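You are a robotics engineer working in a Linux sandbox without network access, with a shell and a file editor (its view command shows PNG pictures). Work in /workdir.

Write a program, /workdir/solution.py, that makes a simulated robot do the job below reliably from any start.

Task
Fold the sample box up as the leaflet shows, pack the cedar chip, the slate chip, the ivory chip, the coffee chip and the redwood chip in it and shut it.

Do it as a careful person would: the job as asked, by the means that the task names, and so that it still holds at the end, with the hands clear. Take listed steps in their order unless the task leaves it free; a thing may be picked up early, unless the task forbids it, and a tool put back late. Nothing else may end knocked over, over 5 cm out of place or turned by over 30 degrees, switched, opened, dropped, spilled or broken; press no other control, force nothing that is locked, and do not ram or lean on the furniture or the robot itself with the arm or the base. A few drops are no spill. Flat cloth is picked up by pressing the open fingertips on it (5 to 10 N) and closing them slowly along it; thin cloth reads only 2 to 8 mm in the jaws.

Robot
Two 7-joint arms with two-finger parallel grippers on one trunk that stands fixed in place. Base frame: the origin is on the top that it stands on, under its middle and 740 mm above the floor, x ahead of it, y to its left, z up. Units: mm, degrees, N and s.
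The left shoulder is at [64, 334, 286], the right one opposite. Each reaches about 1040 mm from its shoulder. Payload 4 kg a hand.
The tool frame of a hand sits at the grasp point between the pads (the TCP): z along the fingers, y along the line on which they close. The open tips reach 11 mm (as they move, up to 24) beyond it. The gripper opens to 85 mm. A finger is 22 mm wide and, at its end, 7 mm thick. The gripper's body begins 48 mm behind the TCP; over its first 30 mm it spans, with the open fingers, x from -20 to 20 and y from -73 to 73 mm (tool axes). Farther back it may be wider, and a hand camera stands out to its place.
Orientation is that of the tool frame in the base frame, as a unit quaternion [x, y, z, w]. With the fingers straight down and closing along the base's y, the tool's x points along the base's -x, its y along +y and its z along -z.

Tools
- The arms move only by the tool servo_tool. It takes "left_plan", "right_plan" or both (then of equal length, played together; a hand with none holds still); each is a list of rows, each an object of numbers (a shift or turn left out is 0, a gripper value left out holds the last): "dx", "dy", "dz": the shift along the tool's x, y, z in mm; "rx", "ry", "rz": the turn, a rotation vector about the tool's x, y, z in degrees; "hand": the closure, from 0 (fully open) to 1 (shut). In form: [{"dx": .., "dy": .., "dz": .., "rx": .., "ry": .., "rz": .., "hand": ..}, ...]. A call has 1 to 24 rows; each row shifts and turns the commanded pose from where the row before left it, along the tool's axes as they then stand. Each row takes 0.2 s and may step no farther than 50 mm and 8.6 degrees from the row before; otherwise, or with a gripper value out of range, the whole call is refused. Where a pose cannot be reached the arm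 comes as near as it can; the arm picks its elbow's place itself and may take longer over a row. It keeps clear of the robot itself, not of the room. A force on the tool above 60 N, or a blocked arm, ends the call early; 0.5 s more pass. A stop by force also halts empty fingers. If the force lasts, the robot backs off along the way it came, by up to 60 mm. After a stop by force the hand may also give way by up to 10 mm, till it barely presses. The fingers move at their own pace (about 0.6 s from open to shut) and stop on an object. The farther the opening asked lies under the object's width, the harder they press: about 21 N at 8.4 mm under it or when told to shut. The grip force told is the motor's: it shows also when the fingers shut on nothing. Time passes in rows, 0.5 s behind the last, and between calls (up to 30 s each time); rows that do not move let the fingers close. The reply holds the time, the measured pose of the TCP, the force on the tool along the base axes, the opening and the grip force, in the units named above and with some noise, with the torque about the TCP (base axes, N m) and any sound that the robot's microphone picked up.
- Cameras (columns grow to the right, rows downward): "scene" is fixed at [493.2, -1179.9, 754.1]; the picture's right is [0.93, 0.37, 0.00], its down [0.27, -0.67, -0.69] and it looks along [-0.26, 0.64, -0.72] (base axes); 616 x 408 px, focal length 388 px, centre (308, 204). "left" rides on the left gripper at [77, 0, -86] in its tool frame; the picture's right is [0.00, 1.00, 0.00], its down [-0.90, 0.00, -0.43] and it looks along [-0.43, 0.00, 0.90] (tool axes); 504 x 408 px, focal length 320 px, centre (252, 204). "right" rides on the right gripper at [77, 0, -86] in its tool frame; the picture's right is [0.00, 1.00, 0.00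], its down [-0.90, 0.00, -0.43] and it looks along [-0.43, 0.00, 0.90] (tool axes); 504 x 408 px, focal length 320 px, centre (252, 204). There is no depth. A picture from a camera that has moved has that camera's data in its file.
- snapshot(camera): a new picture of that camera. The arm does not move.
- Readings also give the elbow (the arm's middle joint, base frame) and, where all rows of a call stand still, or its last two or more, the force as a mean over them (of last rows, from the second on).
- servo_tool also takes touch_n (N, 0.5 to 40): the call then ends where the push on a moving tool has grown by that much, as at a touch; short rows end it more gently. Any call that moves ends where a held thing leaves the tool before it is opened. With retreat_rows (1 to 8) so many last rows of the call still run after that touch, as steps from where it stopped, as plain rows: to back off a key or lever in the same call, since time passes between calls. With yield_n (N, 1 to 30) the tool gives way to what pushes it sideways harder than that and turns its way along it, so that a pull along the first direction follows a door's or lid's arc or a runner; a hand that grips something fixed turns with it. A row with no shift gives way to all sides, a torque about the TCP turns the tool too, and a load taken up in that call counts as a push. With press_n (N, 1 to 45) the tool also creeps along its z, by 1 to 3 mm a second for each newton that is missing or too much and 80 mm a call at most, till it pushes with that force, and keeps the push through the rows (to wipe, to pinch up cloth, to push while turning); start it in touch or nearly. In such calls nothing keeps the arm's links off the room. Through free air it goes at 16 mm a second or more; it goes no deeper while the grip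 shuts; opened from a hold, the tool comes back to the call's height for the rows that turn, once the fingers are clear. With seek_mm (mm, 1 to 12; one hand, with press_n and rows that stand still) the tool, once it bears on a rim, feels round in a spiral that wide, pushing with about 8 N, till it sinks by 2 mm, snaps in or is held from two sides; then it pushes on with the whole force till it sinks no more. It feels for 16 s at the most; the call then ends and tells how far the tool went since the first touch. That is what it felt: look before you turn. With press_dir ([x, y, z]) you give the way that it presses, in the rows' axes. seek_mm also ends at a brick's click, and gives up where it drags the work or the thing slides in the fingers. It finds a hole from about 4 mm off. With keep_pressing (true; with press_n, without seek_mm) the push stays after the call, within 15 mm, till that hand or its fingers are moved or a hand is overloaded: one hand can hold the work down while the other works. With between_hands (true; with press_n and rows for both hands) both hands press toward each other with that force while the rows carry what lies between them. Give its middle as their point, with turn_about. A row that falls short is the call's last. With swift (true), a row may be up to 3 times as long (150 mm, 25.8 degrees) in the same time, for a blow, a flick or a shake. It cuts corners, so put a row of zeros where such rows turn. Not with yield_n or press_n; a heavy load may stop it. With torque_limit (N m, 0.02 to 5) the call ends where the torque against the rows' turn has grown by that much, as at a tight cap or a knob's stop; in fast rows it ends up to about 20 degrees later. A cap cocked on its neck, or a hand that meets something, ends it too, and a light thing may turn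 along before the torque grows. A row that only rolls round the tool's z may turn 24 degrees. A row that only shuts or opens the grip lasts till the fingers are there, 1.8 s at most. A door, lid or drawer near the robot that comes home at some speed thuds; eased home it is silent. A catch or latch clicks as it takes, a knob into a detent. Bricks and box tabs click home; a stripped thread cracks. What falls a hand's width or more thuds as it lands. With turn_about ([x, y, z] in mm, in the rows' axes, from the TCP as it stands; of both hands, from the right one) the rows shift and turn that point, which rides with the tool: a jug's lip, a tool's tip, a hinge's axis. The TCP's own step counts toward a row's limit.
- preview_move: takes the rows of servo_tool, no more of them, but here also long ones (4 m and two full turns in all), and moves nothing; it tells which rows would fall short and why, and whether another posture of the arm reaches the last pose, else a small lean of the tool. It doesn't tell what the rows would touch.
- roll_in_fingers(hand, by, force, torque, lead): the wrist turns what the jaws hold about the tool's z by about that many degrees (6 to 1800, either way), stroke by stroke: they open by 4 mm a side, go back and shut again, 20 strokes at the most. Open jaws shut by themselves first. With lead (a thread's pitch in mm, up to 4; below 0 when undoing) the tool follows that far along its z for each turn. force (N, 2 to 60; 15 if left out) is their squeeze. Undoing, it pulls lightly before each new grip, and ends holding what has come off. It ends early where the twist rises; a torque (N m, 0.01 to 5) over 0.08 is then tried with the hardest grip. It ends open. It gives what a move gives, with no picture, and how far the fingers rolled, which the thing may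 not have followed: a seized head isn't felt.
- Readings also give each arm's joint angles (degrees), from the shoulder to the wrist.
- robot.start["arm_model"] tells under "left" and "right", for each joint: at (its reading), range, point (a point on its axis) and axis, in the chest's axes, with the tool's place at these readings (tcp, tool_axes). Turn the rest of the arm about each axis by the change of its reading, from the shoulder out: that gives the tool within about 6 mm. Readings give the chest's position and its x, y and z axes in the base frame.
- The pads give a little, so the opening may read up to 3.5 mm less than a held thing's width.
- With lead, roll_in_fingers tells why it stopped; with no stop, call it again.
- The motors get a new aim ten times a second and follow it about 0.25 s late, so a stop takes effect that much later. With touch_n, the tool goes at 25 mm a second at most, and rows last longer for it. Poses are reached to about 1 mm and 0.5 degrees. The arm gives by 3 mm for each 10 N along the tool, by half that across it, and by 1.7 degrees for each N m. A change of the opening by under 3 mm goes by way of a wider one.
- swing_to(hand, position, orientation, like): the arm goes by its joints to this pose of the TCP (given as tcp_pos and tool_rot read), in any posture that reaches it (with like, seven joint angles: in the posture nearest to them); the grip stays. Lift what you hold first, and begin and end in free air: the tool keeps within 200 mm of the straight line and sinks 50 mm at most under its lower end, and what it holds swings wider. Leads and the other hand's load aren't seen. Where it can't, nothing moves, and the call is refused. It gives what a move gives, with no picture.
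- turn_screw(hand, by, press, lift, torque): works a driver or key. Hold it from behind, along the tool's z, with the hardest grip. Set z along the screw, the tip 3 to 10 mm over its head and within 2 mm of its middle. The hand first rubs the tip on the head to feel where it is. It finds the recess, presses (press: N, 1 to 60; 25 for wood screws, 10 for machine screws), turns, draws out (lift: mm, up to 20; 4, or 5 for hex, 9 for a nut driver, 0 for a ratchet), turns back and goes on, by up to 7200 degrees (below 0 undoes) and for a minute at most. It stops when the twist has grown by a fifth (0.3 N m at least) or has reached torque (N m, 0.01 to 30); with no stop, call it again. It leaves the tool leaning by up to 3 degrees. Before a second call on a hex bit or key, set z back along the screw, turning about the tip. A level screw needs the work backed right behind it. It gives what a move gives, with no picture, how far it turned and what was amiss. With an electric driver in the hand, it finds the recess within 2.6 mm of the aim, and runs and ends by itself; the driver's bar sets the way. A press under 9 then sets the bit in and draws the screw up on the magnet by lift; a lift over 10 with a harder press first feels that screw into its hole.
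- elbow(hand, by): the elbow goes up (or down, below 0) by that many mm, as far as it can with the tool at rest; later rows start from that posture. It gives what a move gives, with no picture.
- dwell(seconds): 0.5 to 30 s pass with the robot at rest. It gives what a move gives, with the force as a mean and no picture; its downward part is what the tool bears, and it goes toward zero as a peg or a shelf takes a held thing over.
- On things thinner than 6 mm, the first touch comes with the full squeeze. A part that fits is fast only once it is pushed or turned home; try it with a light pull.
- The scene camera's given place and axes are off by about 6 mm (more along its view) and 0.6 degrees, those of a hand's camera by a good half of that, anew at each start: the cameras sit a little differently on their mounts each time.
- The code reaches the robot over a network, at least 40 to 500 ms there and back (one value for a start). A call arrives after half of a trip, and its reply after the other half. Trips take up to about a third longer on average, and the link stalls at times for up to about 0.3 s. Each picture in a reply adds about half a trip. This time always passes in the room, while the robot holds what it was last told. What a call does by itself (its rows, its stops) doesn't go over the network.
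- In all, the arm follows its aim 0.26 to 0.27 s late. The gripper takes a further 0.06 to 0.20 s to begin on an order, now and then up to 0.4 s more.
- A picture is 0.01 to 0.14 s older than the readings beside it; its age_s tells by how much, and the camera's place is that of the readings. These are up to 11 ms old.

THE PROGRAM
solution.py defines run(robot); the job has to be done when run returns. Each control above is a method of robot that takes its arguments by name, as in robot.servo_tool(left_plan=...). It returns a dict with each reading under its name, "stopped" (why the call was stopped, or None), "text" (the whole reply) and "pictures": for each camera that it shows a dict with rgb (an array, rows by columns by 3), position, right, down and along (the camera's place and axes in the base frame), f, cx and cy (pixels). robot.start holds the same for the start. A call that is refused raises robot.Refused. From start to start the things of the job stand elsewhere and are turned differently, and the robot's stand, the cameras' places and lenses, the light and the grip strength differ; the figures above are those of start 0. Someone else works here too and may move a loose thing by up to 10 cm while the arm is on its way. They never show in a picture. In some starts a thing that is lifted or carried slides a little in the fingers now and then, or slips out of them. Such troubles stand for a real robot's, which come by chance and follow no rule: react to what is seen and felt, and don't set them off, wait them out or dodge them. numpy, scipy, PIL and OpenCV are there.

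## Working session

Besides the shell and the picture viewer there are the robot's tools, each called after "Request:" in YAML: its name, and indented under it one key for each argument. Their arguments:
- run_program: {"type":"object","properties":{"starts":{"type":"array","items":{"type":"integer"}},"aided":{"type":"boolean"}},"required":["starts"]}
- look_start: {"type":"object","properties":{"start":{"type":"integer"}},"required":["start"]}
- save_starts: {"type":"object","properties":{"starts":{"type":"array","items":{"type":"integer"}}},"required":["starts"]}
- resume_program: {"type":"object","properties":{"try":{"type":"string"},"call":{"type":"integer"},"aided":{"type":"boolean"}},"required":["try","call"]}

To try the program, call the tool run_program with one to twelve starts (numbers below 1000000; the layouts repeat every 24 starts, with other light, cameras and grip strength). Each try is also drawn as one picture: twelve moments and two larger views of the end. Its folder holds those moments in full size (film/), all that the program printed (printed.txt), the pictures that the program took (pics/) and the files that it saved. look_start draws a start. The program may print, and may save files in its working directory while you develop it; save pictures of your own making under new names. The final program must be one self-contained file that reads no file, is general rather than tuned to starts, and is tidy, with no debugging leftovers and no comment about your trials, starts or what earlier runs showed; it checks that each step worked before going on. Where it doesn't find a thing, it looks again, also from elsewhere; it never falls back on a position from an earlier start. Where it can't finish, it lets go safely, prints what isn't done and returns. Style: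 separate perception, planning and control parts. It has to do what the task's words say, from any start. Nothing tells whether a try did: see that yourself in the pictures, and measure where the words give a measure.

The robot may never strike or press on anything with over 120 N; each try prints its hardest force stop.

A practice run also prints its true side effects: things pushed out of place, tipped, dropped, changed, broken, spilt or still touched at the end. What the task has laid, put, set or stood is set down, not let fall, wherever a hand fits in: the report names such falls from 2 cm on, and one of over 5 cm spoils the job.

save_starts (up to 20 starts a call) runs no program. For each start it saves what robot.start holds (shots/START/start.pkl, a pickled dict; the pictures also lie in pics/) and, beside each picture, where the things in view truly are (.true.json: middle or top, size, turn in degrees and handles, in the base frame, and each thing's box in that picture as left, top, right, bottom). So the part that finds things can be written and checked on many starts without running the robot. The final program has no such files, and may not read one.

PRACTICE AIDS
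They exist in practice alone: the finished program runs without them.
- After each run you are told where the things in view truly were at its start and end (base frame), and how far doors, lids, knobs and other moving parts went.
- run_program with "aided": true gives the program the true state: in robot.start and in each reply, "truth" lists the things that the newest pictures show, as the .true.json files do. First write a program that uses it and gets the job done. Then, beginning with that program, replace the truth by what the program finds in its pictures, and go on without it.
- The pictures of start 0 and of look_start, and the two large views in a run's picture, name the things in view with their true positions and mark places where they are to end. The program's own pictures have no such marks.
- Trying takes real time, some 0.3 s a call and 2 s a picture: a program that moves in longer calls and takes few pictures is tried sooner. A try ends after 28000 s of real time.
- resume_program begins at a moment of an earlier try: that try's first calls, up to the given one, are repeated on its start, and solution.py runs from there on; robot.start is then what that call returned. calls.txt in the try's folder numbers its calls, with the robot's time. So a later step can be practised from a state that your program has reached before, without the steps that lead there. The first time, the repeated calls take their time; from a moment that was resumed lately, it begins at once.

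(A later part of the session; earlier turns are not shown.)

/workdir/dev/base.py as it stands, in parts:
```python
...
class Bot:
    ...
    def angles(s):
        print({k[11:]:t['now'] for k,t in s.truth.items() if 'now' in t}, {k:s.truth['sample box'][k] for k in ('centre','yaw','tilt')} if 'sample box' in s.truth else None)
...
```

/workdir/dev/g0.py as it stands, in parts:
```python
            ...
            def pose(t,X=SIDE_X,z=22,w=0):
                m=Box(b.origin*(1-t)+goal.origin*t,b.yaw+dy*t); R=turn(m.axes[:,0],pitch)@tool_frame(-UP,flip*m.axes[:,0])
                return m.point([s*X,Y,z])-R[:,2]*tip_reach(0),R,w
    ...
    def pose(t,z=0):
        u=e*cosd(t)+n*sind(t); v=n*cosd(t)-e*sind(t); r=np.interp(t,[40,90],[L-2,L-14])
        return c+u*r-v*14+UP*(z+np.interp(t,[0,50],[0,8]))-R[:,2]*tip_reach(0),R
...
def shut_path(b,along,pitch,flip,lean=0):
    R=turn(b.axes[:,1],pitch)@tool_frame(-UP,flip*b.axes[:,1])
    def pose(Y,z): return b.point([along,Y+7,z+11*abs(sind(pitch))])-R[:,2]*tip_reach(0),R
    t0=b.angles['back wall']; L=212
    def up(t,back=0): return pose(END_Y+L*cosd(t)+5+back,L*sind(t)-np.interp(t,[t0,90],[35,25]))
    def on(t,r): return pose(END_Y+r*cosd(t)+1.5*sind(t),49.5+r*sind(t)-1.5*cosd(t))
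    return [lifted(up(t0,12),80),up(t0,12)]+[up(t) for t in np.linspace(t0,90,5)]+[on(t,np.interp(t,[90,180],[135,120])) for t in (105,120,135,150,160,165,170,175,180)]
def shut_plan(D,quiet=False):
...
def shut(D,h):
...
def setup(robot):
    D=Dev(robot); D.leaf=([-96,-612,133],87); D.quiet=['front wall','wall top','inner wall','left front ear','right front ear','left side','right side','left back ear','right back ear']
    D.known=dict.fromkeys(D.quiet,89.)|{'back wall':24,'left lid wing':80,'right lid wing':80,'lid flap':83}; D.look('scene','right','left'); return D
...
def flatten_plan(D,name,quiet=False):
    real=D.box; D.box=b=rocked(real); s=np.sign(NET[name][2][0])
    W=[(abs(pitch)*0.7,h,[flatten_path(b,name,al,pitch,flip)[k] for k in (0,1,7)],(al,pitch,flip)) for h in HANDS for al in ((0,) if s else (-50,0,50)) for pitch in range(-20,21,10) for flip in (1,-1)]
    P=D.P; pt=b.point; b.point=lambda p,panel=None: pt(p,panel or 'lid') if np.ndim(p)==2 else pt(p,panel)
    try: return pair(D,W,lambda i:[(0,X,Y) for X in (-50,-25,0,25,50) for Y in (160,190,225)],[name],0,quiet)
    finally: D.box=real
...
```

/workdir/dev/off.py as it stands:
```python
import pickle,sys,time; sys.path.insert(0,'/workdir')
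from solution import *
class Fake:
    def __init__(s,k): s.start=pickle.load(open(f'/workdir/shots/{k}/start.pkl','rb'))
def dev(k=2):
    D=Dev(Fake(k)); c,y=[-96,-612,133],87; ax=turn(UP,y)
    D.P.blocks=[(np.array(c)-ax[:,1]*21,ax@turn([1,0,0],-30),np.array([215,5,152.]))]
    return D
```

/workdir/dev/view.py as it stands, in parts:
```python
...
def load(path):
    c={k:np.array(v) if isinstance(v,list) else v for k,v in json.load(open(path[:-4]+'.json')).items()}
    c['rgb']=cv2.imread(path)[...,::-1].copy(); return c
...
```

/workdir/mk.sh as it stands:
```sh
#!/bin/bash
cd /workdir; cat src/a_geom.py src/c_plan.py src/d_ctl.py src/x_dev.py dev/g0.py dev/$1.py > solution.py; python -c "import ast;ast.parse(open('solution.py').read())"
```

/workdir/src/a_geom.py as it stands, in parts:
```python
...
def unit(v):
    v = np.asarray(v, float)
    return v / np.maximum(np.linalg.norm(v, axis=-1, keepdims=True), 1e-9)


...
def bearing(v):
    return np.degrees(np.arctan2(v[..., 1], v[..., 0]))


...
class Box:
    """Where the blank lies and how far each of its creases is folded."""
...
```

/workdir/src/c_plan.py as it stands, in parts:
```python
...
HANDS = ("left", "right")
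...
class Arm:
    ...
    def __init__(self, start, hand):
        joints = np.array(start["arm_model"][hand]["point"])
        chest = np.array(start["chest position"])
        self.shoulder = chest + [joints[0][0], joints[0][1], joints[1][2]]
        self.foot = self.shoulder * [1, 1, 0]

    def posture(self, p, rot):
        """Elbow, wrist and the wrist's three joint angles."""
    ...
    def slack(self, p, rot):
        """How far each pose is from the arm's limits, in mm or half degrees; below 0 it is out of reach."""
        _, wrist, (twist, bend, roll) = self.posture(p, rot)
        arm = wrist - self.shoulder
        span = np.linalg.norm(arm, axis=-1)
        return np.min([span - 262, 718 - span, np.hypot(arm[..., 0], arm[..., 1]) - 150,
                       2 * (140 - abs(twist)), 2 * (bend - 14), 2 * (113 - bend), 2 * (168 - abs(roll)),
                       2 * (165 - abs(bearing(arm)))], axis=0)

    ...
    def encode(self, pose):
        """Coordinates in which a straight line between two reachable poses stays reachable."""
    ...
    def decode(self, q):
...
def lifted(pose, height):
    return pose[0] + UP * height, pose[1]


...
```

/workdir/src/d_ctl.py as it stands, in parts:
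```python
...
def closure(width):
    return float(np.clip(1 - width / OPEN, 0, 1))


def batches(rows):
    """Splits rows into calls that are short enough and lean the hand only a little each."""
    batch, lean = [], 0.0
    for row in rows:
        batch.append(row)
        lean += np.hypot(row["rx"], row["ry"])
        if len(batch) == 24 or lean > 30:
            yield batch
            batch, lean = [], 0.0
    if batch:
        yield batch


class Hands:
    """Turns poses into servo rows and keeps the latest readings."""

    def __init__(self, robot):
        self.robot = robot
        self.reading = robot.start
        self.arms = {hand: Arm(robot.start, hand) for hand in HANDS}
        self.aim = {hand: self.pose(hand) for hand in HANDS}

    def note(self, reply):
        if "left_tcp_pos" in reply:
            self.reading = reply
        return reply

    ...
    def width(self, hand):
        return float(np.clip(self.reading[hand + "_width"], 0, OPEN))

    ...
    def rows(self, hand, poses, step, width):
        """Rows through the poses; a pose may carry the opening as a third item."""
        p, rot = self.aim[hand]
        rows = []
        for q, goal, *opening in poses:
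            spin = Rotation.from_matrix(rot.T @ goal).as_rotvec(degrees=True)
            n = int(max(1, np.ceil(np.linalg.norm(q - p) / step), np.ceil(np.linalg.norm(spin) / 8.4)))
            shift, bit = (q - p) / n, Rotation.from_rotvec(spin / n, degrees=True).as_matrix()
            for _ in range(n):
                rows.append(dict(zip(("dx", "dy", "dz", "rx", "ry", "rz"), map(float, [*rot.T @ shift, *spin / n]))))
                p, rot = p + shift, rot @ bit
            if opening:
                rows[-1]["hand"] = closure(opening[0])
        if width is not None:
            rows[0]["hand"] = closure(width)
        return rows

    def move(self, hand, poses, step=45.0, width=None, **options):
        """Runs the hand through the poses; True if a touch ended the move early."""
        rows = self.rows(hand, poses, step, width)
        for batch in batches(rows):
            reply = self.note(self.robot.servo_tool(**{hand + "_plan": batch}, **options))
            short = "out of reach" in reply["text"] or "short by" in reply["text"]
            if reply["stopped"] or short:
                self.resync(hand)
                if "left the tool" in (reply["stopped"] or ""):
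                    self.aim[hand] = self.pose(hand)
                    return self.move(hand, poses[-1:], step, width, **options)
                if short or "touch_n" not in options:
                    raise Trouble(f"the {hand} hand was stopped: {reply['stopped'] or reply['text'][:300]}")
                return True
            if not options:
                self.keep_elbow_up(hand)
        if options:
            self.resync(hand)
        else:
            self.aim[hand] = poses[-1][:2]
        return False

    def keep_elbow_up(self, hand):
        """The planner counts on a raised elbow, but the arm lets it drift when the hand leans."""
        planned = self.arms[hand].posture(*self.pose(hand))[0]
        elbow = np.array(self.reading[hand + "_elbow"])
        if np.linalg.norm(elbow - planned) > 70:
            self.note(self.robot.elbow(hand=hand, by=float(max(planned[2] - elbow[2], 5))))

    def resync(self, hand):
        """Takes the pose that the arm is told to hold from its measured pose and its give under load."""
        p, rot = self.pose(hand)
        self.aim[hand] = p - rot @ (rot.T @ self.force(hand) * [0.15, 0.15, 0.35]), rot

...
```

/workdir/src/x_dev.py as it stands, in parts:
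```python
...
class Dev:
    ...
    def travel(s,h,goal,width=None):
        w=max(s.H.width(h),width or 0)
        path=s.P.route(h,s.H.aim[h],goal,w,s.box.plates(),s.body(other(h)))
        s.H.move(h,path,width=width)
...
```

```bash
cd /workdir; tail -2 runs/063_start2/calls.txt; python - <<'E'
import pickle,numpy as np
np.set_printoptions(suppress=True,precision=2)
s=pickle.load(open('shots/2/start.pkl','rb'))
for h in ('left','right'):
    m=s['arm_model'][h]
    for k,v in m.items(): print(h,k,np.array(v).tolist() if k!='point' and k!='axis' else np.round(v,2).tolist())
print([k for k in s])
E
cat > dev/g3.py <<'E'
def run(robot):
    print(robot.start['text'])
E
./mk.sh g3
```

```text
584 978.9 s elbow
585 980.3 s servo_tool
left at [38.58, 49.84, -8.66, 35.66, 6.63, 94.8, 136.38]
left range [[-175.0, 175.0], [-126.0, 126.0], [-175.0, 175.0], [2.0, 145.0], [-175.0, 175.0], [-117.0, 117.0], [-175.0, 175.0]]
left point [[60.0, 330.0, -128.3], [63.4, 334.2, 0.0], [193.0, 238.9, 135.7], [314.3, 134.1, 272.1], [460.2, -13.7, 290.3], [536.5, -86.7, 299.2], [536.4, -86.8, 131.7]]
left axis [[0.0, 0.0, -1.0], [0.62, 0.78, 0.0], [0.6, -0.48, 0.64], [0.69, 0.71, -0.12], [0.72, -0.69, 0.08], [0.69, 0.72, 0.0], [0.0, 0.0, -1.0]]
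left slides [False, False, False, False, False, False, False]
left tcp [536.4, -86.8, -10.3]
left tool_axes [[-1.0, 0.0001, -0.0001], [0.0001, 1.0, 0.0], [0.0001, 0.0, -1.0]]
right at [-18.82, 26.36, 22.79, 83.8, -10.35, 71.83, -137.26]
right range [[-175.0, 175.0], [-126.0, 126.0], [-175.0, 175.0], [2.0, 145.0], [-175.0, 175.0], [-117.0, 117.0], [-175.0, 175.0]]
right point [[60.0, -330.0, -128.3], [58.3, -335.1, 0.0], [144.6, -371.3, 188.5], [237.0, -396.5, 375.9], [386.6, -526.1, 310.2], [460.7, -594.3, 277.4], [460.9, -594.5, 109.9]]
right axis [[0.0, 0.0, 1.0], [0.32, 0.95, 0.0], [-0.42, 0.14, -0.9], [0.63, 0.76, -0.17], [-0.7, 0.64, 0.31], [0.68, 0.74, -0.0], [-0.0, 0.0, 1.0]]
right slides [False, False, False, False, False, False, False]
right tcp [461.0, -594.8, -32.1]
right tool_axes [[-1.0, -0.0008, -0.0005], [-0.0008, 1.0, -0.002], [0.0006, -0.002, -1.0]]
['stopped', 'text', 'time_s', 'left_tcp_pos', 'left_tool_rot', 'left_force', 'left_moment', 'left_width', 'left_gripper_force', 'left_joint angles', 'left_elbow', 'right_tcp_pos', 'right_tool_rot', 'right_force', 'right_moment', 'right_width', 'right_gripper_force', 'right_joint angles', 'right_elbow', 'chest position', 'chest axes', 'pictures', 'arm_model']
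```

Request:
resume_program:
  try: "063_start2"
  call: 585
  aided: true

```text
start 2: the program ran to its end; ended at 980 s after 0 calls; force stops 0; side effects: none; picture: runs/064_start2/film.png
truly, at the start (base frame, mm): sample box middle [285.0, -547.0, 2.0], turned -179.0 degrees; cedar chip middle [235.0, -258.0, 10.0], turned -21.0 degrees; sample box inside top [285.0, -548.0, 3.0], turned -179.0 degrees; slate chip middle [335.0, -249.0, 10.0], turned -178.0 degrees; ivory chip middle [273.0, -144.0, 10.0], turned 155.0 degrees; coffee chip middle [152.0, -151.0, 10.0], turned -4.0 degrees; redwood chip middle [144.0, -254.0, 10.0], turned -98.0 degrees; sample box left side middle [420.0, -544.0, 2.0], turned to 0.0 degrees (shut 90.0, open 0.0); sample box left back ear middle [422.0, -654.0, 2.0], turned to 0.0 degrees (shut 90.0, open 0.0); sample box left front ear middle [418.0, -431.0, 2.0], turned to -0.0 degrees (shut 90.0, open 0.0); sample box left lid wing middle [415.0, -763.0, 2.0], turned to 0.0 degrees (shut 90.0, open 0.0); sample box back wall middle [287.0, -657.0, 2.0], turned to -0.0 degrees (shut 90.0, open 0.0); sample box front wall middle [282.0, -436.0, 2.0], turned to -0.0 degrees (shut 90.0, open 0.0); sample box lid middle [289.0, -763.0, 2.0], turned to 0.0 degrees (shut 90.0, open 0.0); sample box wall top middle [282.0, -408.0, 2.0], turned to -0.0 degrees (shut 90.0, open 0.0); sample box inner wall middle [281.0, -382.0, 2.0], turned to -0.0 degrees (shut 90.0, open 0.0)
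truly, at the end (base frame, mm): sample box middle [132.0, -590.0, 2.0], turned -86.0 degrees; cedar chip middle [235.0, -258.0, 10.0], turned -21.0 degrees; sample box inside top [134.0, -589.0, 3.0], turned -86.0 degrees; slate chip middle [335.0, -249.0, 10.0], turned -178.0 degrees; ivory chip middle [273.0, -144.0, 10.0], turned 155.0 degrees; coffee chip middle [152.0, -151.0, 10.0], turned -4.0 degrees; redwood chip middle [144.0, -254.0, 10.0], turned -98.0 degrees; sample box right side middle [141.0, -701.0, 26.0], turned to 89.8 degrees (shut 90.0, open 0.0); sample box right back ear middle [223.0, -668.0, 26.0], turned to 87.8 degrees (shut 90.0, open 0.0); sample box right front ear middle [56.0, -678.0, 26.0], turned to 89.6 degrees (shut 90.0, open 0.0); sample box wall top middle [49.0, -596.0, 50.0], turned to 83.9 degrees (shut 90.0, open 0.0); sample box inner wall middle [53.0, -596.0, 27.0], turned to 95.2 degrees (shut 90.0, open 0.0); sample box back wall middle [241.0, -581.0, 11.0], turned to 23.0 degrees (shut 90.0, open 0.0); sample box front wall middle [46.0, -596.0, 26.0], turned to 89.4 degrees (shut 90.0, open 0.0); sample box right lid wing middle [343.0, -684.0, 69.0], turned to 81.3 degrees (shut 90.0, open 0.0); sample box left back ear middle [211.0, -499.0, 25.0], turned to 85.0 degrees (shut 90.0, open 0.0)
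truly, parts that move: sample box left side turns from 90 (shut) to 0 (open) degrees: 0 at the start, 0 to 90 on the way, 90 at the end; sample box left back ear turns from 90 (shut) to 0 (open) degrees: 0 at the start, 0 to 85 on the way, 85 at the end; sample box left front ear turns from 90 (shut) to 0 (open) degrees: -0 at the start, -0 to -0 on the way, -0 at the end; sample box left lid wing turns from 90 (shut) to 0 (open) degrees: 0 at the start, 0 to 79.7 on the way, 79.7 at the end; sample box back wall turns from 90 (shut) to 0 (open) degrees: -0 at the start, -0 to 23 on the way, 23 at the end; sample box front wall turns from 90 (shut) to 0 (open) degrees: -0 at the start, -0 to 89.4 on the way, 89.4 at the end; sample box lid turns from 90 (shut) to 0 (open) degrees: 0 at the start, -1 to 0 on the way, -1 at the end; sample box wall top turns from 90 (shut) to 0 (open) degrees: -0 at the start, -0 to 83.9 on the way, 83.9 at the end
time_s: 980.3
left_tcp_pos: [333.0, 659.7, 306.4]
left_tool_rot: [0.907, 0.422, 0.002, -0.003]
left_force: [0.5, -0.7, 0.0]
left_moment: [0.0, 0.02, -0.02]
left_width: 0.0
left_gripper_force: 34.7
left_joint angles: [-23.1, 18.4, 37.8, 87.8, -11.2, 77.3, 12.0]
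left_elbow: [182.8, 391.0, 683.1]
right_tcp_pos: [160.5, -694.9, 129.6]
right_tool_rot: [1.0, -0.014, 0.025, 0.007]
right_force: [0.0, 1.2, 0.0]
right_moment: [0.01, -0.02, 0.0]
right_width: 39.6
right_gripper_force: 0.1
right_joint angles: [-113.7, 92.1, -122.3, 114.6, -101.5, -117.3, 175.2]
right_elbow: [-126.2, -710.7, 275.2]
right hand out of reach, approached as far as the arm can: row 2 (row 2: joint 6, 7 at its end (1 is at the shoulder); short by 23.0 mm and 6.0 degrees)
right joints allow a turn about the tool's z of: [360.0, 0.0]
chest position: [0.1, -0.0, 285.9]
chest axes: [[1.0, 0.0, 0.0], [0.0, 1.0, 0.0], [0.0, 0.0, 1.0]]
```

```bash
cd /workdir
cat > dev/g3.py <<'E'
import pickle
def run(robot):
    H=Hands(robot); rng=np.random.default_rng(1); log=[]; h='right'
    def go(rows,tag='rows'):
        q0=H.reading[h+'_joint angles']; r=H.note(robot.servo_tool(right_plan=rows)); log.append((tag,q0,rows,r[h+'_joint angles'],r[h+'_tcp_pos'],r[h+'_tool_rot'],r[h+'_elbow'],r['text'][-300:]))
        return r
    arm=H.arms[h]
    for leg in range(16):
        while True:
            q=np.array([[rng.uniform(-50,15),rng.uniform(260,560),rng.uniform(170,260),*rng.normal(size=2)*22,rng.uniform(-90,90)]])
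            p,R=arm.decode(q)
            if arm.slack(p,R)[0]>-10 and np.hypot(*(p[0]-arm.foot)[:2])>230: break
        a=arm.encode(H.aim[h]); P,RR=arm.decode(np.linspace(a,q[0],5)[1:])
        rows=H.rows(h,list(zip(P,RR)),45.0,None); n=(1,3,3,24)[leg%4] if leg<8 else 4
        for k in range(0,len(rows),n): go(rows[k:k+n])
        go([{'dx':0}]*5,'still'); H.aim[h]=H.pose(h)
        if leg%4==3:
            q0=H.reading[h+'_joint angles']; r=H.note(robot.elbow(hand=h,by=200)); log.append(('elbow',q0,None,r[h+'_joint angles'],r[h+'_tcp_pos'],r[h+'_tool_rot'],r[h+'_elbow'],r['text'][-300:]))
        pickle.dump((robot.start['arm_model'],robot.start['chest position'],log),open('log.pkl','wb'))
    print(len(log))
E
./mk.sh g3
```

```text
(no output)
```

Request:
run_program:
  starts: [2]
  aided: true

```text
start 2: the program ran to its end; ended at 132 s after 95 calls; force stops 0; side effects: none; picture: runs/065_start2/film.png
truly, at the start (base frame, mm): sample box middle [285.0, -547.0, 2.0], turned -179.0 degrees; cedar chip middle [235.0, -258.0, 10.0], turned -21.0 degrees; sample box inside top [285.0, -548.0, 3.0], turned -179.0 degrees; slate chip middle [335.0, -249.0, 10.0], turned -178.0 degrees; ivory chip middle [273.0, -144.0, 10.0], turned 155.0 degrees; coffee chip middle [152.0, -151.0, 10.0], turned -4.0 degrees; redwood chip middle [144.0, -254.0, 10.0], turned -98.0 degrees; sample box left side middle [420.0, -544.0, 2.0], turned to 0.0 degrees (shut 90.0, open 0.0); sample box left back ear middle [422.0, -654.0, 2.0], turned to 0.0 degrees (shut 90.0, open 0.0); sample box left front ear middle [418.0, -431.0, 2.0], turned to -0.0 degrees (shut 90.0, open 0.0); sample box left lid wing middle [415.0, -763.0, 2.0], turned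 to 0.0 degrees (shut 90.0, open 0.0); sample box back wall middle [287.0, -657.0, 2.0], turned to -0.0 degrees (shut 90.0, open 0.0); sample box front wall middle [282.0, -436.0, 2.0], turned to -0.0 degrees (shut 90.0, open 0.0); sample box lid middle [289.0, -763.0, 2.0], turned to 0.0 degrees (shut 90.0, open 0.0); sample box wall top middle [282.0, -408.0, 2.0], turned to -0.0 degrees (shut 90.0, open 0.0); sample box inner wall middle [281.0, -382.0, 2.0], turned to -0.0 degrees (shut 90.0, open 0.0)
truly, at the end (base frame, mm): sample box middle [285.0, -547.0, 2.0], turned -179.0 degrees; cedar chip middle [235.0, -258.0, 10.0], turned -21.0 degrees; sample box inside top [285.0, -548.0, 3.0], turned -179.0 degrees; slate chip middle [335.0, -249.0, 10.0], turned -178.0 degrees; ivory chip middle [273.0, -144.0, 10.0], turned 155.0 degrees; coffee chip middle [152.0, -151.0, 10.0], turned -4.0 degrees; redwood chip middle [144.0, -254.0, 10.0], turned -98.0 degrees; sample box left front ear middle [418.0, -431.0, 2.0], turned to -0.0 degrees (shut 90.0, open 0.0); green t-shirt middle [242.0, 54.0, 41.0], its own corners (two of the hem, then the upper outer ends) [[378.0, 10.0, 2.0], [242.0, 35.0, 1.0], [328.0, 131.0, 3.0], [312.0, -25.0, 1.0]], the middle of its top edge [102.0, 63.0, 9.0], 13% lying open
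truly, parts that move: sample box left side turns from 90 (shut) to 0 (open) degrees: 0 at the start, 0 to 0 on the way, 0 at the end; sample box left back ear turns from 90 (shut) to 0 (open) degrees: 0 at the start, 0 to 0 on the way, 0 at the end; sample box left front ear turns from 90 (shut) to 0 (open) degrees: -0 at the start, -0 to -0 on the way, -0 at the end; sample box left lid wing turns from 90 (shut) to 0 (open) degrees: 0 at the start, 0 to 0 on the way, 0 at the end; sample box back wall turns from 90 (shut) to 0 (open) degrees: -0 at the start, -0 to -0 on the way, -0 at the end; sample box front wall turns from 90 (shut) to 0 (open) degrees: -0 at the start, -0 to -0 on the way, -0 at the end; sample box lid turns from 90 (shut) to 0 (open) degrees: 0 at the start, 0 to 0 on the way, 0 at the end; sample box wall top turns from 90 (shut) to 0 (open) degrees: -0 at the start, -0 to -0 on the way, -0 at the end
95
```

```bash
cd /workdir; cat > dev/j1.py <<'E'
import pickle,numpy as np
from scipy.spatial.transform import Rotation as Ro
np.set_printoptions(suppress=True,precision=2,linewidth=200)
M,chest,log=pickle.load(open('runs/065_start2/log.pkl','rb')); m=M['right']; chest=np.array(chest)
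P=np.array(m['point']); A=np.array(m['axis']); A/=np.linalg.norm(A,axis=1)[:,None]; at=np.array(m['at'])
def fk(q):
    R=np.eye(3); t=np.zeros(3); ax=[];pt=[]
    for i in range(7):
        ax.append(R@A[i]); pt.append(R@P[i]+t); Q=Ro.from_rotvec(A[i]*np.radians(q[i]-at[i])).as_matrix()
        t=t+R@(P[i]-Q@P[i]); R=R@Q
    p=R@m['tcp']+t; ax=np.array(ax); pt=np.array(pt)
    J=np.vstack([np.cross(ax,p-pt).T/1000,ax.T])
    return p+chest,R@np.array(m['tool_axes']).T,J,pt+chest
def sim(q0,q1,rows,W=np.ones(7),lam=1e-4,wr=1):
    q=np.array(q0,float); p,R,_,_=fk(q)
    for r in rows:
        p=p+R@[r.get(k,0) for k in('dx','dy','dz')]; R=R@Ro.from_rotvec([r.get(k,0) for k in('rx','ry','rz')],degrees=True).as_matrix()
        for it in range(4):
            a,B,J,_=fk(q); e=np.r_[(p-a)/1000,Ro.from_matrix(R@B.T).as_rotvec()]*(0.5 if it==0 else 1)
            Jw=J*W; q+=np.degrees(W*(Jw.T@np.linalg.solve(Jw@Jw.T+lam*np.eye(6),e)))
    return q
if __name__=='__main__':
  for tag,q0,rows,q1,p,quat,el,txt in log[:70]:
    q0=np.array(q0);q1=np.array(q1); n=np.linalg.svd(fk(q1)[2])[2][-1]; n*=np.sign(n[2])
    if tag=='rows': q=sim(q0,q1,rows); print(len(rows),q1,'null err %.1f'%((q1-q)@n),'rest %.1f'%np.linalg.norm((q1-q)-n*((q1-q)@n)),n)
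    else: print(tag,q1,'d',q1-q0)
E
python dev/j1.py
```

```text
1 [ -19.4   26.5   20.9   84.   -10.3   72.2 -131.3] null err 0.1 rest 0.5 [ 0.47  0.06  0.75  0.02 -0.34  0.05  0.31]
1 [ -20.5   26.7   18.9   84.   -10.7   73.1 -124.8] null err 0.2 rest 0.6 [ 0.48  0.05  0.75  0.02 -0.34  0.06  0.31]
1 [ -20.9   27.2   17.    83.7  -10.5   73.8 -119. ] null err 0.1 rest 0.5 [ 0.47  0.04  0.75  0.02 -0.34  0.06  0.31]
1 [ -21.7   27.7   15.    83.5  -10.7   74.7 -112.8] null err 0.2 rest 0.5 [ 0.47  0.04  0.75  0.02 -0.34  0.06  0.31]
1 [ -21.8   28.1   13.2   82.9  -10.3   76.  -107.5] null err 0.2 rest 0.7 [ 0.47  0.03  0.75  0.02 -0.34  0.05  0.31]
1 [ -22.3   28.6   11.4   82.7  -10.1   76.6 -101.6] null err 0.2 rest 0.6 [ 0.47  0.02  0.75  0.02 -0.34  0.05  0.31]
1 [-23.   29.2   9.3  82.7 -10.3  77.1 -95.5] null err 0.1 rest 0.3 [ 0.47  0.02  0.75  0.02 -0.34  0.06  0.31]
1 [-23.9  29.5   7.4  83.  -10.6  77.5 -89.3] null err 0.2 rest 0.5 [ 0.47  0.01  0.75  0.02 -0.34  0.06  0.31]
1 [-24.3  30.1   5.4  82.8 -10.4  78.1 -83.3] null err 0.2 rest 0.3 [ 0.47  0.    0.75  0.02 -0.34  0.06  0.32]
1 [-24.9  30.7   3.5  82.8 -10.5  78.6 -77.5] null err 0.2 rest 0.4 [ 0.46 -0.01  0.75  0.02 -0.34  0.06  0.32]
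1 [-25.2  31.7   1.6  82.  -10.1  79.8 -71.9] null err 0.1 rest 0.7 [ 0.46 -0.02  0.75  0.02 -0.35  0.06  0.32]
1 [-25.4  32.4  -0.3  81.8  -9.7  80.3 -66.3] null err 0.2 rest 0.4 [ 0.45 -0.02  0.75  0.02 -0.35  0.06  0.33]
1 [-26.2  33.   -2.4  82.   -9.9  80.7 -60.1] null err 0.2 rest 0.2 [ 0.45 -0.03  0.75  0.02 -0.35  0.06  0.33]
1 [-27.9  33.7  -5.8  82.1  -9.3  80.7 -54.9] null err -1.8 rest 0.4 [ 0.45 -0.05  0.75  0.02 -0.35  0.06  0.34]
1 [-28.2  34.6  -7.8  81.7  -9.1  81.5 -49.2] null err 0.2 rest 0.5 [ 0.44 -0.06  0.74  0.02 -0.36  0.05  0.34]
1 [-29.   35.3  -9.9  81.8  -9.1  81.9 -43.2] null err 0.1 rest 0.7 [ 0.44 -0.07  0.74  0.02 -0.36  0.06  0.34]
1 [-29.   36.4 -11.8  81.2  -8.4  82.5 -37.6] null err 0.2 rest 0.5 [ 0.43 -0.08  0.74  0.02 -0.37  0.05  0.35]
1 [-29.1  37.7 -13.7  80.5  -7.8  83.5 -32.2] null err 0.2 rest 0.6 [ 0.42 -0.08  0.74  0.02 -0.37  0.05  0.36]
1 [-29.7  38.5 -15.8  80.5  -7.8  83.6 -26.6] null err 0.1 rest 0.3 [ 0.41 -0.1   0.74  0.02 -0.38  0.05  0.36]
1 [-30.3  39.4 -17.9  80.8  -7.8  83.5 -20.9] null err 0.2 rest 0.5 [ 0.41 -0.11  0.73  0.02 -0.38  0.05  0.37]
1 [-30.6  40.4 -19.9  80.6  -7.3  84.  -15.5] null err 0.1 rest 0.4 [ 0.4  -0.12  0.73  0.02 -0.39  0.05  0.37]
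1 [-31.   42.  -22.   80.   -6.9  84.8  -9.8] null err 0.1 rest 0.7 [ 0.39 -0.13  0.73  0.02 -0.39  0.05  0.38]
1 [-31.   42.8 -24.   80.3  -6.1  84.6  -4.5] null err 0.2 rest 1.1 [ 0.38 -0.14  0.72  0.02 -0.4   0.04  0.39]
1 [-31.8  44.7 -27.3  79.5  -4.7  85.5  -0.1] null err -1.8 rest 0.7 [ 0.37 -0.16  0.72  0.02 -0.41  0.04  0.4 ]
still [-31.8  44.6 -27.3  79.5  -4.7  85.4  -0.2] d [ 0.  -0.1  0.   0.   0.  -0.1 -0.1]
3 [-26.   33.4 -26.5  89.6  -0.2  73.6  -6.2] null err 0.3 rest 0.5 [ 0.43 -0.14  0.72  0.02 -0.38  0.    0.37]
3 [-20.4  23.6 -26.1  99.1   4.8  61.2 -12.4] null err 0.3 rest 0.7 [ 0.49 -0.12  0.71  0.02 -0.35 -0.02  0.34]
2 [-16.7  17.8 -25.8 105.3   9.4  52.4 -16.6] null err 0.2 rest 0.5 [ 0.53 -0.1   0.71  0.02 -0.32 -0.04  0.31]
still [-16.7  17.8 -25.9 105.3   9.3  52.4 -16.6] d [ 0.   0.  -0.1  0.  -0.1  0.   0. ]
3 [-24.   23.2 -21.7  98.9  10.7  50.5  -8.1] null err 0.9 rest 0.6 [ 0.48 -0.1   0.69  0.02 -0.4  -0.05  0.35]
3 [-33.3  29.1 -19.8  91.4  12.4  49.7   0.2] null err -1.3 rest 0.3 [ 0.43 -0.09  0.66  0.02 -0.47 -0.06  0.38]
2 [-39.9  33.  -18.2  86.   12.3  49.6   7.5] null err 0.8 rest 1.0 [ 0.39 -0.09  0.65  0.02 -0.51 -0.06  0.39]
still [-39.5  33.  -17.9  86.   12.3  49.5   6.8] d [ 0.4  0.   0.3  0.   0.  -0.1 -0.7]
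18 [-39.4  11.6  -2.4 114.9 -31.2  63.7 -86.7] null err 0.7 rest 1.0 [ 0.63 -0.03  0.74  0.02 -0.13  0.09  0.16]
still [-39.4  11.7  -2.5 114.8 -31.2  63.7 -86.6] d [ 0.   0.1 -0.1 -0.1  0.   0.   0.1]
elbow [-39.4  11.7  -2.5 114.8 -31.2  63.7 -86.6] d [0. 0. 0. 0. 0. 0. 0.]
1 [-36.4  12.8  -4.1 112.8 -28.8  63.8 -87.1] null err 0.2 rest 0.4 [ 0.62 -0.03  0.74  0.02 -0.15  0.09  0.18]
1 [-33.2  14.5  -5.6 110.  -25.8  64.6 -87.7] null err 0.2 rest 0.8 [ 0.6  -0.04  0.74  0.02 -0.18  0.09  0.2 ]
1 [-30.2  15.6  -7.  108.1 -22.9  64.9 -87.9] null err 0.1 rest 0.7 [ 0.59 -0.04  0.74  0.02 -0.19  0.08  0.22]
1 [-26.9  16.8  -8.3 105.8 -20.1  65.7 -88.6] null err 0.2 rest 0.4 [ 0.58 -0.05  0.74  0.02 -0.21  0.08  0.23]
1 [-25.7  18.4 -12.  103.7 -16.6  65.8 -89.5] null err -3.1 rest 0.7 [ 0.56 -0.06  0.74  0.02 -0.24  0.07  0.26]
1 [-22.1  19.8 -13.  101.2 -13.4  66.9 -90.4] null err 0.2 rest 0.6 [ 0.55 -0.06  0.74  0.02 -0.26  0.06  0.27]
1 [-18.6  21.2 -14.1  99.3 -10.8  67.5 -90.7] null err 0.3 rest 0.5 [ 0.54 -0.07  0.74  0.02 -0.27  0.05  0.29]
1 [-14.7  22.8 -15.1  96.7  -7.7  68.7 -91.3] null err 0.2 rest 0.5 [ 0.52 -0.08  0.74  0.02 -0.29  0.04  0.3 ]
1 [-11.1  24.5 -15.9  93.8  -5.   70.5 -91.6] null err 0.2 rest 0.7 [ 0.5  -0.08  0.74  0.02 -0.31  0.03  0.31]
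1 [ -7.3  26.  -16.7  91.8  -2.4  71.5 -91.8] null err 0.3 rest 0.4 [ 0.49 -0.09  0.74  0.02 -0.32  0.01  0.32]
1 [ -3.2  27.6 -17.3  89.6   0.6  72.6 -92.5] null err 0.2 rest 0.5 [ 0.48 -0.09  0.74  0.02 -0.34 -0.    0.33]
1 [  0.7  29.1 -17.8  87.4   3.3  73.5 -92.6] null err 0.3 rest 0.7 [ 0.46 -0.09  0.74  0.02 -0.35 -0.02  0.33]
still [  0.6  29.1 -17.8  87.5   3.2  73.4 -92.5] d [-0.1  0.   0.   0.1 -0.1 -0.1  0.1]
3 [-12.7  21.8 -19.  102.2 -14.9  65.6 -87.8] null err 0.8 rest 0.8 [ 0.53 -0.09  0.73  0.02 -0.28  0.07  0.3 ]
3 [-23.1  17.8 -20.5 113.5 -29.7  60.8 -85.3] null err -2.1 rest 1.4 [ 0.57 -0.09  0.73  0.02 -0.22  0.13  0.25]
3 [-30.4  16.1 -19.4 123.9 -44.5  58.4 -80.9] null err 0.5 rest 0.7 [ 0.6  -0.08  0.74  0.02 -0.16  0.17  0.2 ]
1 [-32.4  15.4 -18.8 127.6 -49.4  57.8 -79.8] null err 0.3 rest 0.6 [ 0.61 -0.08  0.74  0.02 -0.14  0.18  0.18]
still [-32.4  15.5 -18.8 127.6 -49.4  57.8 -79.8] d [0.  0.1 0.  0.  0.  0.  0. ]
3 [-35.7  14.1 -13.2 120.2 -37.6  57.7 -75.5] null err 1.1 rest 0.8 [ 0.61 -0.06  0.74  0.02 -0.17  0.13  0.19]
3 [-40.1  15.2  -9.6 112.1 -25.3  57.8 -72.1] null err -1.7 rest 0.9 [ 0.59 -0.05  0.74  0.02 -0.21  0.09  0.23]
3 [-43.   17.4  -3.3 105.5 -14.3  57.6 -67.1] null err 1.4 rest 0.5 [ 0.57 -0.03  0.73  0.02 -0.26  0.06  0.26]
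3 [-47.2  20.6   0.7 100.1  -3.4  55.7 -62.6] null err -1.4 rest 0.6 [ 0.53 -0.02  0.72  0.02 -0.32  0.02  0.3 ]
still [-47.1  20.5   0.7 100.2  -3.3  55.6 -62.7] d [ 0.1 -0.1  0.   0.1  0.1 -0.1 -0.1]
8 [-25.3   9.  -16.2 109.5   0.5  64.1 -49.2] null err 3.2 rest 0.8 [ 0.64 -0.05  0.74  0.02 -0.14 -0.    0.16]
still [-25.5   9.2 -16.2 109.3   0.3  64.2 -49. ] d [-0.2  0.2  0.  -0.2 -0.2  0.1  0.2]
elbow [-25.5   9.2 -16.2 109.3   0.3  64.2 -49. ] d [0. 0. 0. 0. 0. 0. 0.]
4 [-31.1  16.8 -12.3 100.3   8.9  63.1 -51.9] null err -3.2 rest 1.0 [ 0.57 -0.06  0.74  0.02 -0.25 -0.03  0.25]
4 [-34.3  23.9  -4.5  91.5  14.8  61.7 -52.9] null err 1.6 rest 0.5 [ 0.5  -0.04  0.73  0.02 -0.34 -0.07  0.3 ]
4 [-40.1  31.7   0.8  81.1  19.8  61.1 -53.7] null err -1.4 rest 0.2 [ 0.43 -0.02  0.71  0.02 -0.44 -0.1   0.33]
still [-40.   31.7   0.8  81.2  19.9  61.  -53.7] d [ 0.1  0.   0.   0.1  0.1 -0.1  0. ]
4 [-46.1  17.   -9.1 102.2  16.3  48.3 -28.1] null err 1.4 rest 0.6 [ 0.55 -0.05  0.72  0.02 -0.31 -0.06  0.28]
4 [-53.5   2.4 -16.3 119.3   2.3  38.2   3.6] null err 1.2 rest 0.8 [ 0.69 -0.03  0.72  0.02 -0.07 -0.    0.07]
still [-53.6   2.5 -16.2 119.1   2.2  38.4   3.7] d [-0.1  0.1  0.1 -0.2 -0.1  0.2  0.1]
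4 [-52.8  13.2 -19.3 104.8   1.4  70.6  -0.5] null err -3.0 rest 0.4 [ 0.6  -0.07  0.75  0.02 -0.18 -0.    0.21]
```

```bash
cd /workdir
python - <<'E'
s=open('src/c_plan.py').read()
s=s.replace('''        joints = np.array(start["arm_model"][hand]["point"])
        chest = np.array(start["chest position"])
        self.shoulder = chest + [joints[0][0], joints[0][1], joints[1][2]]
        self.foot = self.shoulder * [1, 1, 0]
''','''        model, chest = start["arm_model"][hand], np.array(start["chest position"])
        self.points, self.axes, self.zero = chest + model["point"], unit(model["axis"]), np.array(model["at"])
        self.tcp, self.tool = chest + model["tcp"], np.array(model["tool_axes"]).T
        self.shoulder = np.array([*self.points[0, :2], self.points[1, 2]])
        self.foot = self.shoulder * [1, 1, 0]

    def forward(self, joints):
        """Tool pose, Jacobian (m, rad) and elbow at these joint angles."""
        turns = Rotation.from_rotvec(self.axes * (joints - self.zero)[:, None], degrees=True).as_matrix()
        rot, shift, axes, points = np.eye(3), np.zeros(3), [], []
        for own, axis, point in zip(turns, self.axes, self.points):
            axes.append(rot @ axis)
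            points.append(rot @ point + shift)
            rot, shift = rot @ own, shift + rot @ (point - own @ point)
        p = rot @ self.tcp + shift
        return p, rot @ self.tool, np.hstack([np.cross(axes, p - points) / 1000, axes]).T, points[3]

    def follow(self, joints, pose):
        """The joint angles and elbow with which the servo, moving the joints least, gets to a near pose."""
        for share in (0.5, 1.0, 1.0):
            p, rot, jacobian, _ = self.forward(joints)
            error = np.r_[(pose[0] - p) / 1000, Rotation.from_matrix(pose[1] @ rot.T).as_rotvec()] * share
            joints = joints + np.degrees(jacobian.T @ np.linalg.solve(jacobian @ jacobian.T + 1e-4 * np.eye(6), error))
        return joints, self.forward(joints)[3]

    def joints(self, pose):
        """The joint angles of the elbow-up posture."""
        elbow, wrist, (twist, bend, roll) = self.posture(*pose)
        upper, fore, sign = unit(elbow - self.shoulder), unit(wrist - elbow), self.axes[0, 2]
        return np.array([sign * bearing(wrist - self.shoulder), np.degrees(np.arccos(upper[2])), 0,
                         np.degrees(np.arccos(upper @ fore)), -sign * twist, bend, -sign * roll])
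''')
s=s.replace("2 * (bend - 14)","bend - 18")
open('src/c_plan.py','w').write(s)
E
./mk.sh g3; cat > dev/j2.py <<'E'
import sys; sys.path.insert(0,'dev'); exec(open('dev/off.py').read())
D=dev(2); rng=np.random.default_rng(0)
for h in HANDS:
  a=D.P.arms[h]
  for k in range(3):
    p,R=a.decode(np.array([[rng.uniform(-50,50),rng.uniform(300,560),200,*rng.normal(size=2)*22,rng.uniform(-90,90)]])); q=a.joints((p[0],R[0])); P,RR,_,el=a.forward(q)
    print(h,q,P-p[0],Rotation.from_matrix(RR.T@R[0]).as_rotvec(degrees=True),el-a.posture(p[0],R[0])[0])
E
python dev/j2.py
```

```text
left [-13.7  16.5   0.  110.6   3.6  38.9  56.4] [ 0.5 -1.2  0. ] [-0. -0.  0.] [-1.3  5.2 -0. ]
left [-41.3  28.2   0.   96.4 -25.8  36.9  78.3] [ 1.  -0.8  0.2] [-0. -0.  0.] [-3.6  4.  -0. ]
left [-31.6  22.5   0.  131.1  -4.3  77.7  41.3] [ 0.8 -1.  -0.1] [-0. -0.  0.] [-2.8  4.6 -0. ]
right [-32.4  34.5   0.   79.9  -9.5  72.9  13.9] [0.7 1.1 0.1] [-0. -0. -0.] [-3.  -4.5 -0. ]
right [-47.2  12.4   0.  117.2  -8.4  65.4 -20.8] [1.  0.9 0. ] [-0. -0. -0.] [-4.  -3.6 -0.1]
right [-11.6  39.9   0.   73.1   9.9  87.5 -27.1] [0.3 1.4 0. ] [-0. -0. -0.] [-1.2 -5.2 -0. ]
```

```bash
cd /workdir; python - <<'E'
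s=open('src/d_ctl.py').read()
a=s.index('def batches'); b=s.index('class Hands')
s=s[:a]+s[b:]
s=s.replace('''                rows.append(dict(zip(("dx", "dy", "dz", "rx", "ry", "rz"), map(float, [*rot.T @ shift, *spin / n]))))
                p, rot = p + shift, rot @ bit
            if opening:
                rows[-1]["hand"] = closure(opening[0])
        if width is not None:
            rows[0]["hand"] = closure(width)
        return rows
''','''                row = dict(zip(("dx", "dy", "dz", "rx", "ry", "rz"), map(float, [*rot.T @ shift, *spin / n])))
                p, rot = p + shift, rot @ bit
                rows.append((row, (p, rot)))
            if opening:
                rows[-1][0]["hand"] = closure(opening[0])
        if width is not None:
            rows[0][0]["hand"] = closure(width)
        return rows

    def rows_till_astray(self, hand, rows):
        """How many rows the arm can run before its elbow strays from where the planner counts on it."""
        arm, joints = self.arms[hand], np.array(self.reading[hand + "_joint angles"])
        for count, (_, pose) in enumerate(rows):
            joints, elbow = arm.follow(joints, pose)
            if np.linalg.norm(elbow - arm.posture(*pose)[0]) > 80 or joints[5] < 9 or abs(joints[6]) > 173:
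                return count
        return len(rows)
''')
s=s.replace('''        for batch in batches(rows):
            reply = self.note(self.robot.servo_tool(**{hand + "_plan": batch}, **options))''','''        while rows:
            count = 24 if options else self.rows_till_astray(hand, rows[:24])
            if count < min(3, len(rows)):
                e0=np.array(self.reading[hand + "_elbow"])
                self.note(self.robot.elbow(hand=hand, by=300))
                count = max(self.rows_till_astray(hand, rows[:24]), 2)
                print('elbow',[round(np.linalg.norm(e-self.arms[hand].posture(*self.pose(hand))[0])) for e in (e0,self.reading[hand + "_elbow"])],count,self.reading[hand + "_joint angles"][5])
            batch, rows = [row for row, _ in rows[:count]], rows[count:]
            reply = self.note(self.robot.servo_tool(**{hand + "_plan": batch}, **options))''')
s=s.replace('''            if not options:
                self.keep_elbow_up(hand)
''','')
a=s.index('    def keep_elbow_up'); b=s.index('    def resync')
s=s[:a]+'''    def straighten(self, hand):
        """In free air, brings an arm whose wrist has flipped back to the planned posture."""
        if self.reading[hand + "_joint angles"][5] < 0:
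            p, rot = lifted(self.aim[hand], max(300 - self.aim[hand][0][2], 0))
            self.note(self.robot.swing_to(hand=hand, position=p.tolist(), like=self.arms[hand].joints((p, rot)).tolist(),
                                          orientation=Rotation.from_matrix(rot).as_quat().tolist()))
            self.aim[hand] = self.pose(hand)

'''+s[b:]
s=s.replace("reply['text'][:300]","reply['text'][-400:]")
open('src/d_ctl.py','w').write(s)
s=open('src/x_dev.py').read()
s=s.replace("        w=max(s.H.width(h),width or 0)\n","        w=max(s.H.width(h),width or 0); s.H.straighten(h)\n")
open('src/x_dev.py','w').write(s)
E
./mk.sh g2; cat > dev/m2.py <<'E'
import sys; sys.path.insert(0,'dev'); exec(open('dev/off.py').read())
D=dev(2)
A={'left side':88,'right side':88,'left front ear':90,'right front ear':90,'left back ear':88,'right back ear':88,'front wall':90,'wall top':90,'inner wall':90,'back wall':24,'left lid wing':80,'right lid wing':80,'lid flap':83}
def f(x,y,yaw,n):
    D.box=Box((x,y),yaw,A)
    try: b=flatten_plan(D,n,True); return '%3d%s'%(b[0],b[1][0])
    except Trouble: return '  - '
print([f(122,-535,266,n) for n in ('lid flap','left lid wing','right lid wing')])
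E
python dev/m2.py
```

```text
['-17r', '  3r', '-15r']
```

Request:
resume_program:
  try: "062_start2"
  call: 579
  aided: true

```text
start 2: the program ran to its end; ended at 1305 s after 144 calls; force stops 0; side effects: none; picture: runs/066_start2/film.png
truly, at the start (base frame, mm): sample box middle [285.0, -547.0, 2.0], turned -179.0 degrees; cedar chip middle [235.0, -258.0, 10.0], turned -21.0 degrees; sample box inside top [285.0, -548.0, 3.0], turned -179.0 degrees; slate chip middle [335.0, -249.0, 10.0], turned -178.0 degrees; ivory chip middle [273.0, -144.0, 10.0], turned 155.0 degrees; coffee chip middle [152.0, -151.0, 10.0], turned -4.0 degrees; redwood chip middle [144.0, -254.0, 10.0], turned -98.0 degrees; sample box left side middle [420.0, -544.0, 2.0], turned to 0.0 degrees (shut 90.0, open 0.0); sample box left back ear middle [422.0, -654.0, 2.0], turned to 0.0 degrees (shut 90.0, open 0.0); sample box left front ear middle [418.0, -431.0, 2.0], turned to -0.0 degrees (shut 90.0, open 0.0); sample box left lid wing middle [415.0, -763.0, 2.0], turned to 0.0 degrees (shut 90.0, open 0.0); sample box back wall middle [287.0, -657.0, 2.0], turned to -0.0 degrees (shut 90.0, open 0.0); sample box front wall middle [282.0, -436.0, 2.0], turned to -0.0 degrees (shut 90.0, open 0.0); sample box lid middle [289.0, -763.0, 2.0], turned to 0.0 degrees (shut 90.0, open 0.0); sample box wall top middle [282.0, -408.0, 2.0], turned to -0.0 degrees (shut 90.0, open 0.0); sample box inner wall middle [281.0, -382.0, 2.0], turned to -0.0 degrees (shut 90.0, open 0.0)
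truly, at the end (base frame, mm): sample box middle [301.0, -489.0, 2.0], turned -160.0 degrees; cedar chip middle [316.0, -518.0, 13.0], turned -164.0 degrees; sample box inside top [302.0, -490.0, 3.0], turned -160.0 degrees; slate chip middle [246.0, -491.0, 13.0], turned 20.0 degrees; ivory chip middle [245.0, -491.0, 32.0], turned 20.0 degrees; coffee chip middle [344.0, -454.0, 32.0], turned -160.0 degrees; redwood chip middle [344.0, -453.0, 13.0], turned 20.0 degrees; sample box wall top middle [273.0, -410.0, 50.0], turned to 84.0 degrees (shut 90.0, open 0.0); sample box right side middle [196.0, -527.0, 26.0], turned to 89.9 degrees (shut 90.0, open 0.0); sample box right front ear middle [195.0, -438.0, 26.0], turned to 89.6 degrees (shut 90.0, open 0.0); sample box inner wall middle [274.0, -414.0, 27.0], turned to 95.1 degrees (shut 90.0, open 0.0); sample box front wall middle [272.0, -407.0, 26.0], turned to 89.4 degrees (shut 90.0, open 0.0); sample box right back ear middle [250.0, -597.0, 26.0], turned to 87.7 degrees (shut 90.0, open 0.0); sample box back wall middle [338.0, -591.0, 11.0], turned to 23.0 degrees (shut 90.0, open 0.0); sample box left side middle [406.0, -451.0, 26.0], turned to 89.8 degrees (shut 90.0, open 0.0); sample box left back ear middle [410.0, -541.0, 26.0], turned to 85.0 degrees (shut 90.0, open 0.0)
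truly, parts that move: sample box left side turns from 90 (shut) to 0 (open) degrees: 0 at the start, 0 to 90 on the way, 89.8 at the end; sample box left back ear turns from 90 (shut) to 0 (open) degrees: 0 at the start, 0 to 85 on the way, 85 at the end; sample box left front ear turns from 90 (shut) to 0 (open) degrees: -0 at the start, -0 to 89.6 on the way, 89.6 at the end; sample box left lid wing turns from 90 (shut) to 0 (open) degrees: 0 at the start, 0 to 158.2 on the way, 94.3 at the end; sample box back wall turns from 90 (shut) to 0 (open) degrees: -0 at the start, -0 to 23.4 on the way, 23 at the end; sample box front wall turns from 90 (shut) to 0 (open) degrees: -0 at the start, -0 to 89.4 on the way, 89.4 at the end; sample box lid turns from 90 (shut) to 0 (open) degrees: 0 at the start, -1.2 to 0.1 on the way, -1.2 at the end; sample box wall top turns from 90 (shut) to 0 (open) degrees: -0 at the start, -0 to 84 on the way, 84 at the end
 best right 18.5 (0, -20)
gripped 2.8
moved 2.8
carried box [ 125. -534.    2.] -94.0 0 {'lid': -1, 'lf': 82, 'rlw': 81, 'llw': 80} | r tip [112.3  -4.  100.8] w 40.2 F [ 0.4 -0.1  0.3]
 pair -17.2 right [0, 0, 1] (-50.0, 160.0, 0, 30, -1)
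elbow [76, 54] 3 55.2
mid box [ 133. -535.   36.] -94.0 23 {'lf': 82, 'rlw': 134, 'llw': 80} | r tip [ 99.2 226.4  23.4] w 0.0 F [3.7 0.9 1.4]
end box [ 133. -535.   35.] -94.0 23 {'lf': 82, 'rlw': 162, 'llw': 80} | r tip [ 90.8 226.2  11.7] w 0.0 F [2.2 1.  2.9]
free box [ 125. -531.    2.] -94.0 0 {'lf': 82, 'rlw': 97, 'llw': 80} | r tip [141.3 233.9 107.5] w 0.0 F [ 0.1  0.  -0.9]
 pair 0.1 right [0, 10, 1] (25.0, 160.0, 0, 40, -1)
mid box [ 132. -533.   35.] -94.0 23 {'lf': 82, 'rlw': 97, 'llw': 131} | r tip [-98.8 226.   26. ] w 0.0 F [-3.1  0.5  1.6]
end box [ 132. -533.   35.] -94.0 23 {'lf': 82, 'rlw': 97, 'llw': 158} | r tip [-89.8 226.   14.1] w 0.0 F [0.1 0.  2.8]
free box [ 124. -529.    2.] -94.0 0 {'lf': 82, 'rlw': 97, 'llw': 95} | r tip [-136.6  235.1  110. ] w 0.0 F [-1.2 -1.5 -0.2]
 pair -17.6 right [50, 0, 1] (-50.0, 160.0, 0, 30, -1)
mid box [ 131. -530.   35.] -94.0 23 {'lf': 135, 'rlw': 97, 'llw': 95} | r tip [ 50.8 282.9  22.4] w 0.0 F [1.  2.9 1.3]
end box [ 131. -530.   35.] -94.0 23 {'lf': 164, 'rlw': 97, 'llw': 95} | r tip [ 50.4 273.4  10.6] w 0.0 F [-0.2  2.4  2.2]
free box [ 124. -526.    2.] -94.0 0 {'lid': -1, 'lf': 99, 'rlw': 97, 'llw': 94} | r tip [ 53.2 330.1 106.6] w 0.0 F [ 0.5 -0.2  0.8]
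 best right -2.9 (50, -20)
gripped 2.8
moved 2.8
carried box [ 301. -489.    2.] -160.0 0 {'lid': -1, 'lf': 99, 'rlw': 97, 'llw': 94} | r tip [-110.9   52.1  101. ] w 39.9 F [-0.1 -0.3  0. ]
cedar chip 15.061657847007965 right -25
elbow [78, 51] 4 52.8
cedar chip 45.1 [-0.3  0.6 -0.4]
  down [-0.2 -0.7 -1.1]
  at [-0.4 31.  13. ] 0.0
redwood chip 14.588273216079699 left 30
elbow [76, 13] 6 80.7
redwood chip 44.6 [ 0.6  0.  -0.1]
  down [ 0.4 -0.7 -0.8]
  at [-52.7 -19.1  13. ] 0.0
slate chip 12.992621995018474 right -20
elbow [80, 3] 22 51.6
slate chip 44.7 [ 0.   0.2 -0.6]
  down [ 0.6  0.  -1.4]
  at [ 52.4 -16.9  13. ] 0.0
coffee chip 13.440125998624815 right -20
coffee chip 44.7 [-0.3 -0.2 -1.2]
  down [ 1.  -0.5 -0.7]
  at [-52.4 -18.2  32. ] 0.0
ivory chip 16.007919318810856 right -15
ivory chip 44.8 [0.5 0.6 0.2]
  down [-0.2 -1.3 -0.8]
  at [ 53.3 -17.3  32. ] 0.0
end box [ 301. -489.    2.] -160.0 0 {'lid': -1, 'lf': 99, 'rlw': 97, 'llw': 94}
```

```bash
cd /workdir; tail -1 runs/066_start2/calls.txt
sed -i 's/for t in (105,120,135,150,160,165,170,175,180)\]$/for t in (105,120,135,145,155,160,163,166,169,172,175,178,180,182)]/' dev/g0.py
cat > dev/g2.py <<'E'
def run(robot):
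    D=setup(robot); D.quiet=['wall top','inner wall','left front ear','right front ear','front wall']
    shut(D,'right')
E
sed -i 's/        H.move(h,\[p\],step=10); D.look(.scene.,h); D.say(k,h)/        H.move(h,[p],step=10)\n        if k>5: D.look("scene",h); D.say(k,h)/' dev/g0.py; ./mk.sh g2
```

```text
723 1305.1 s snapshot
```

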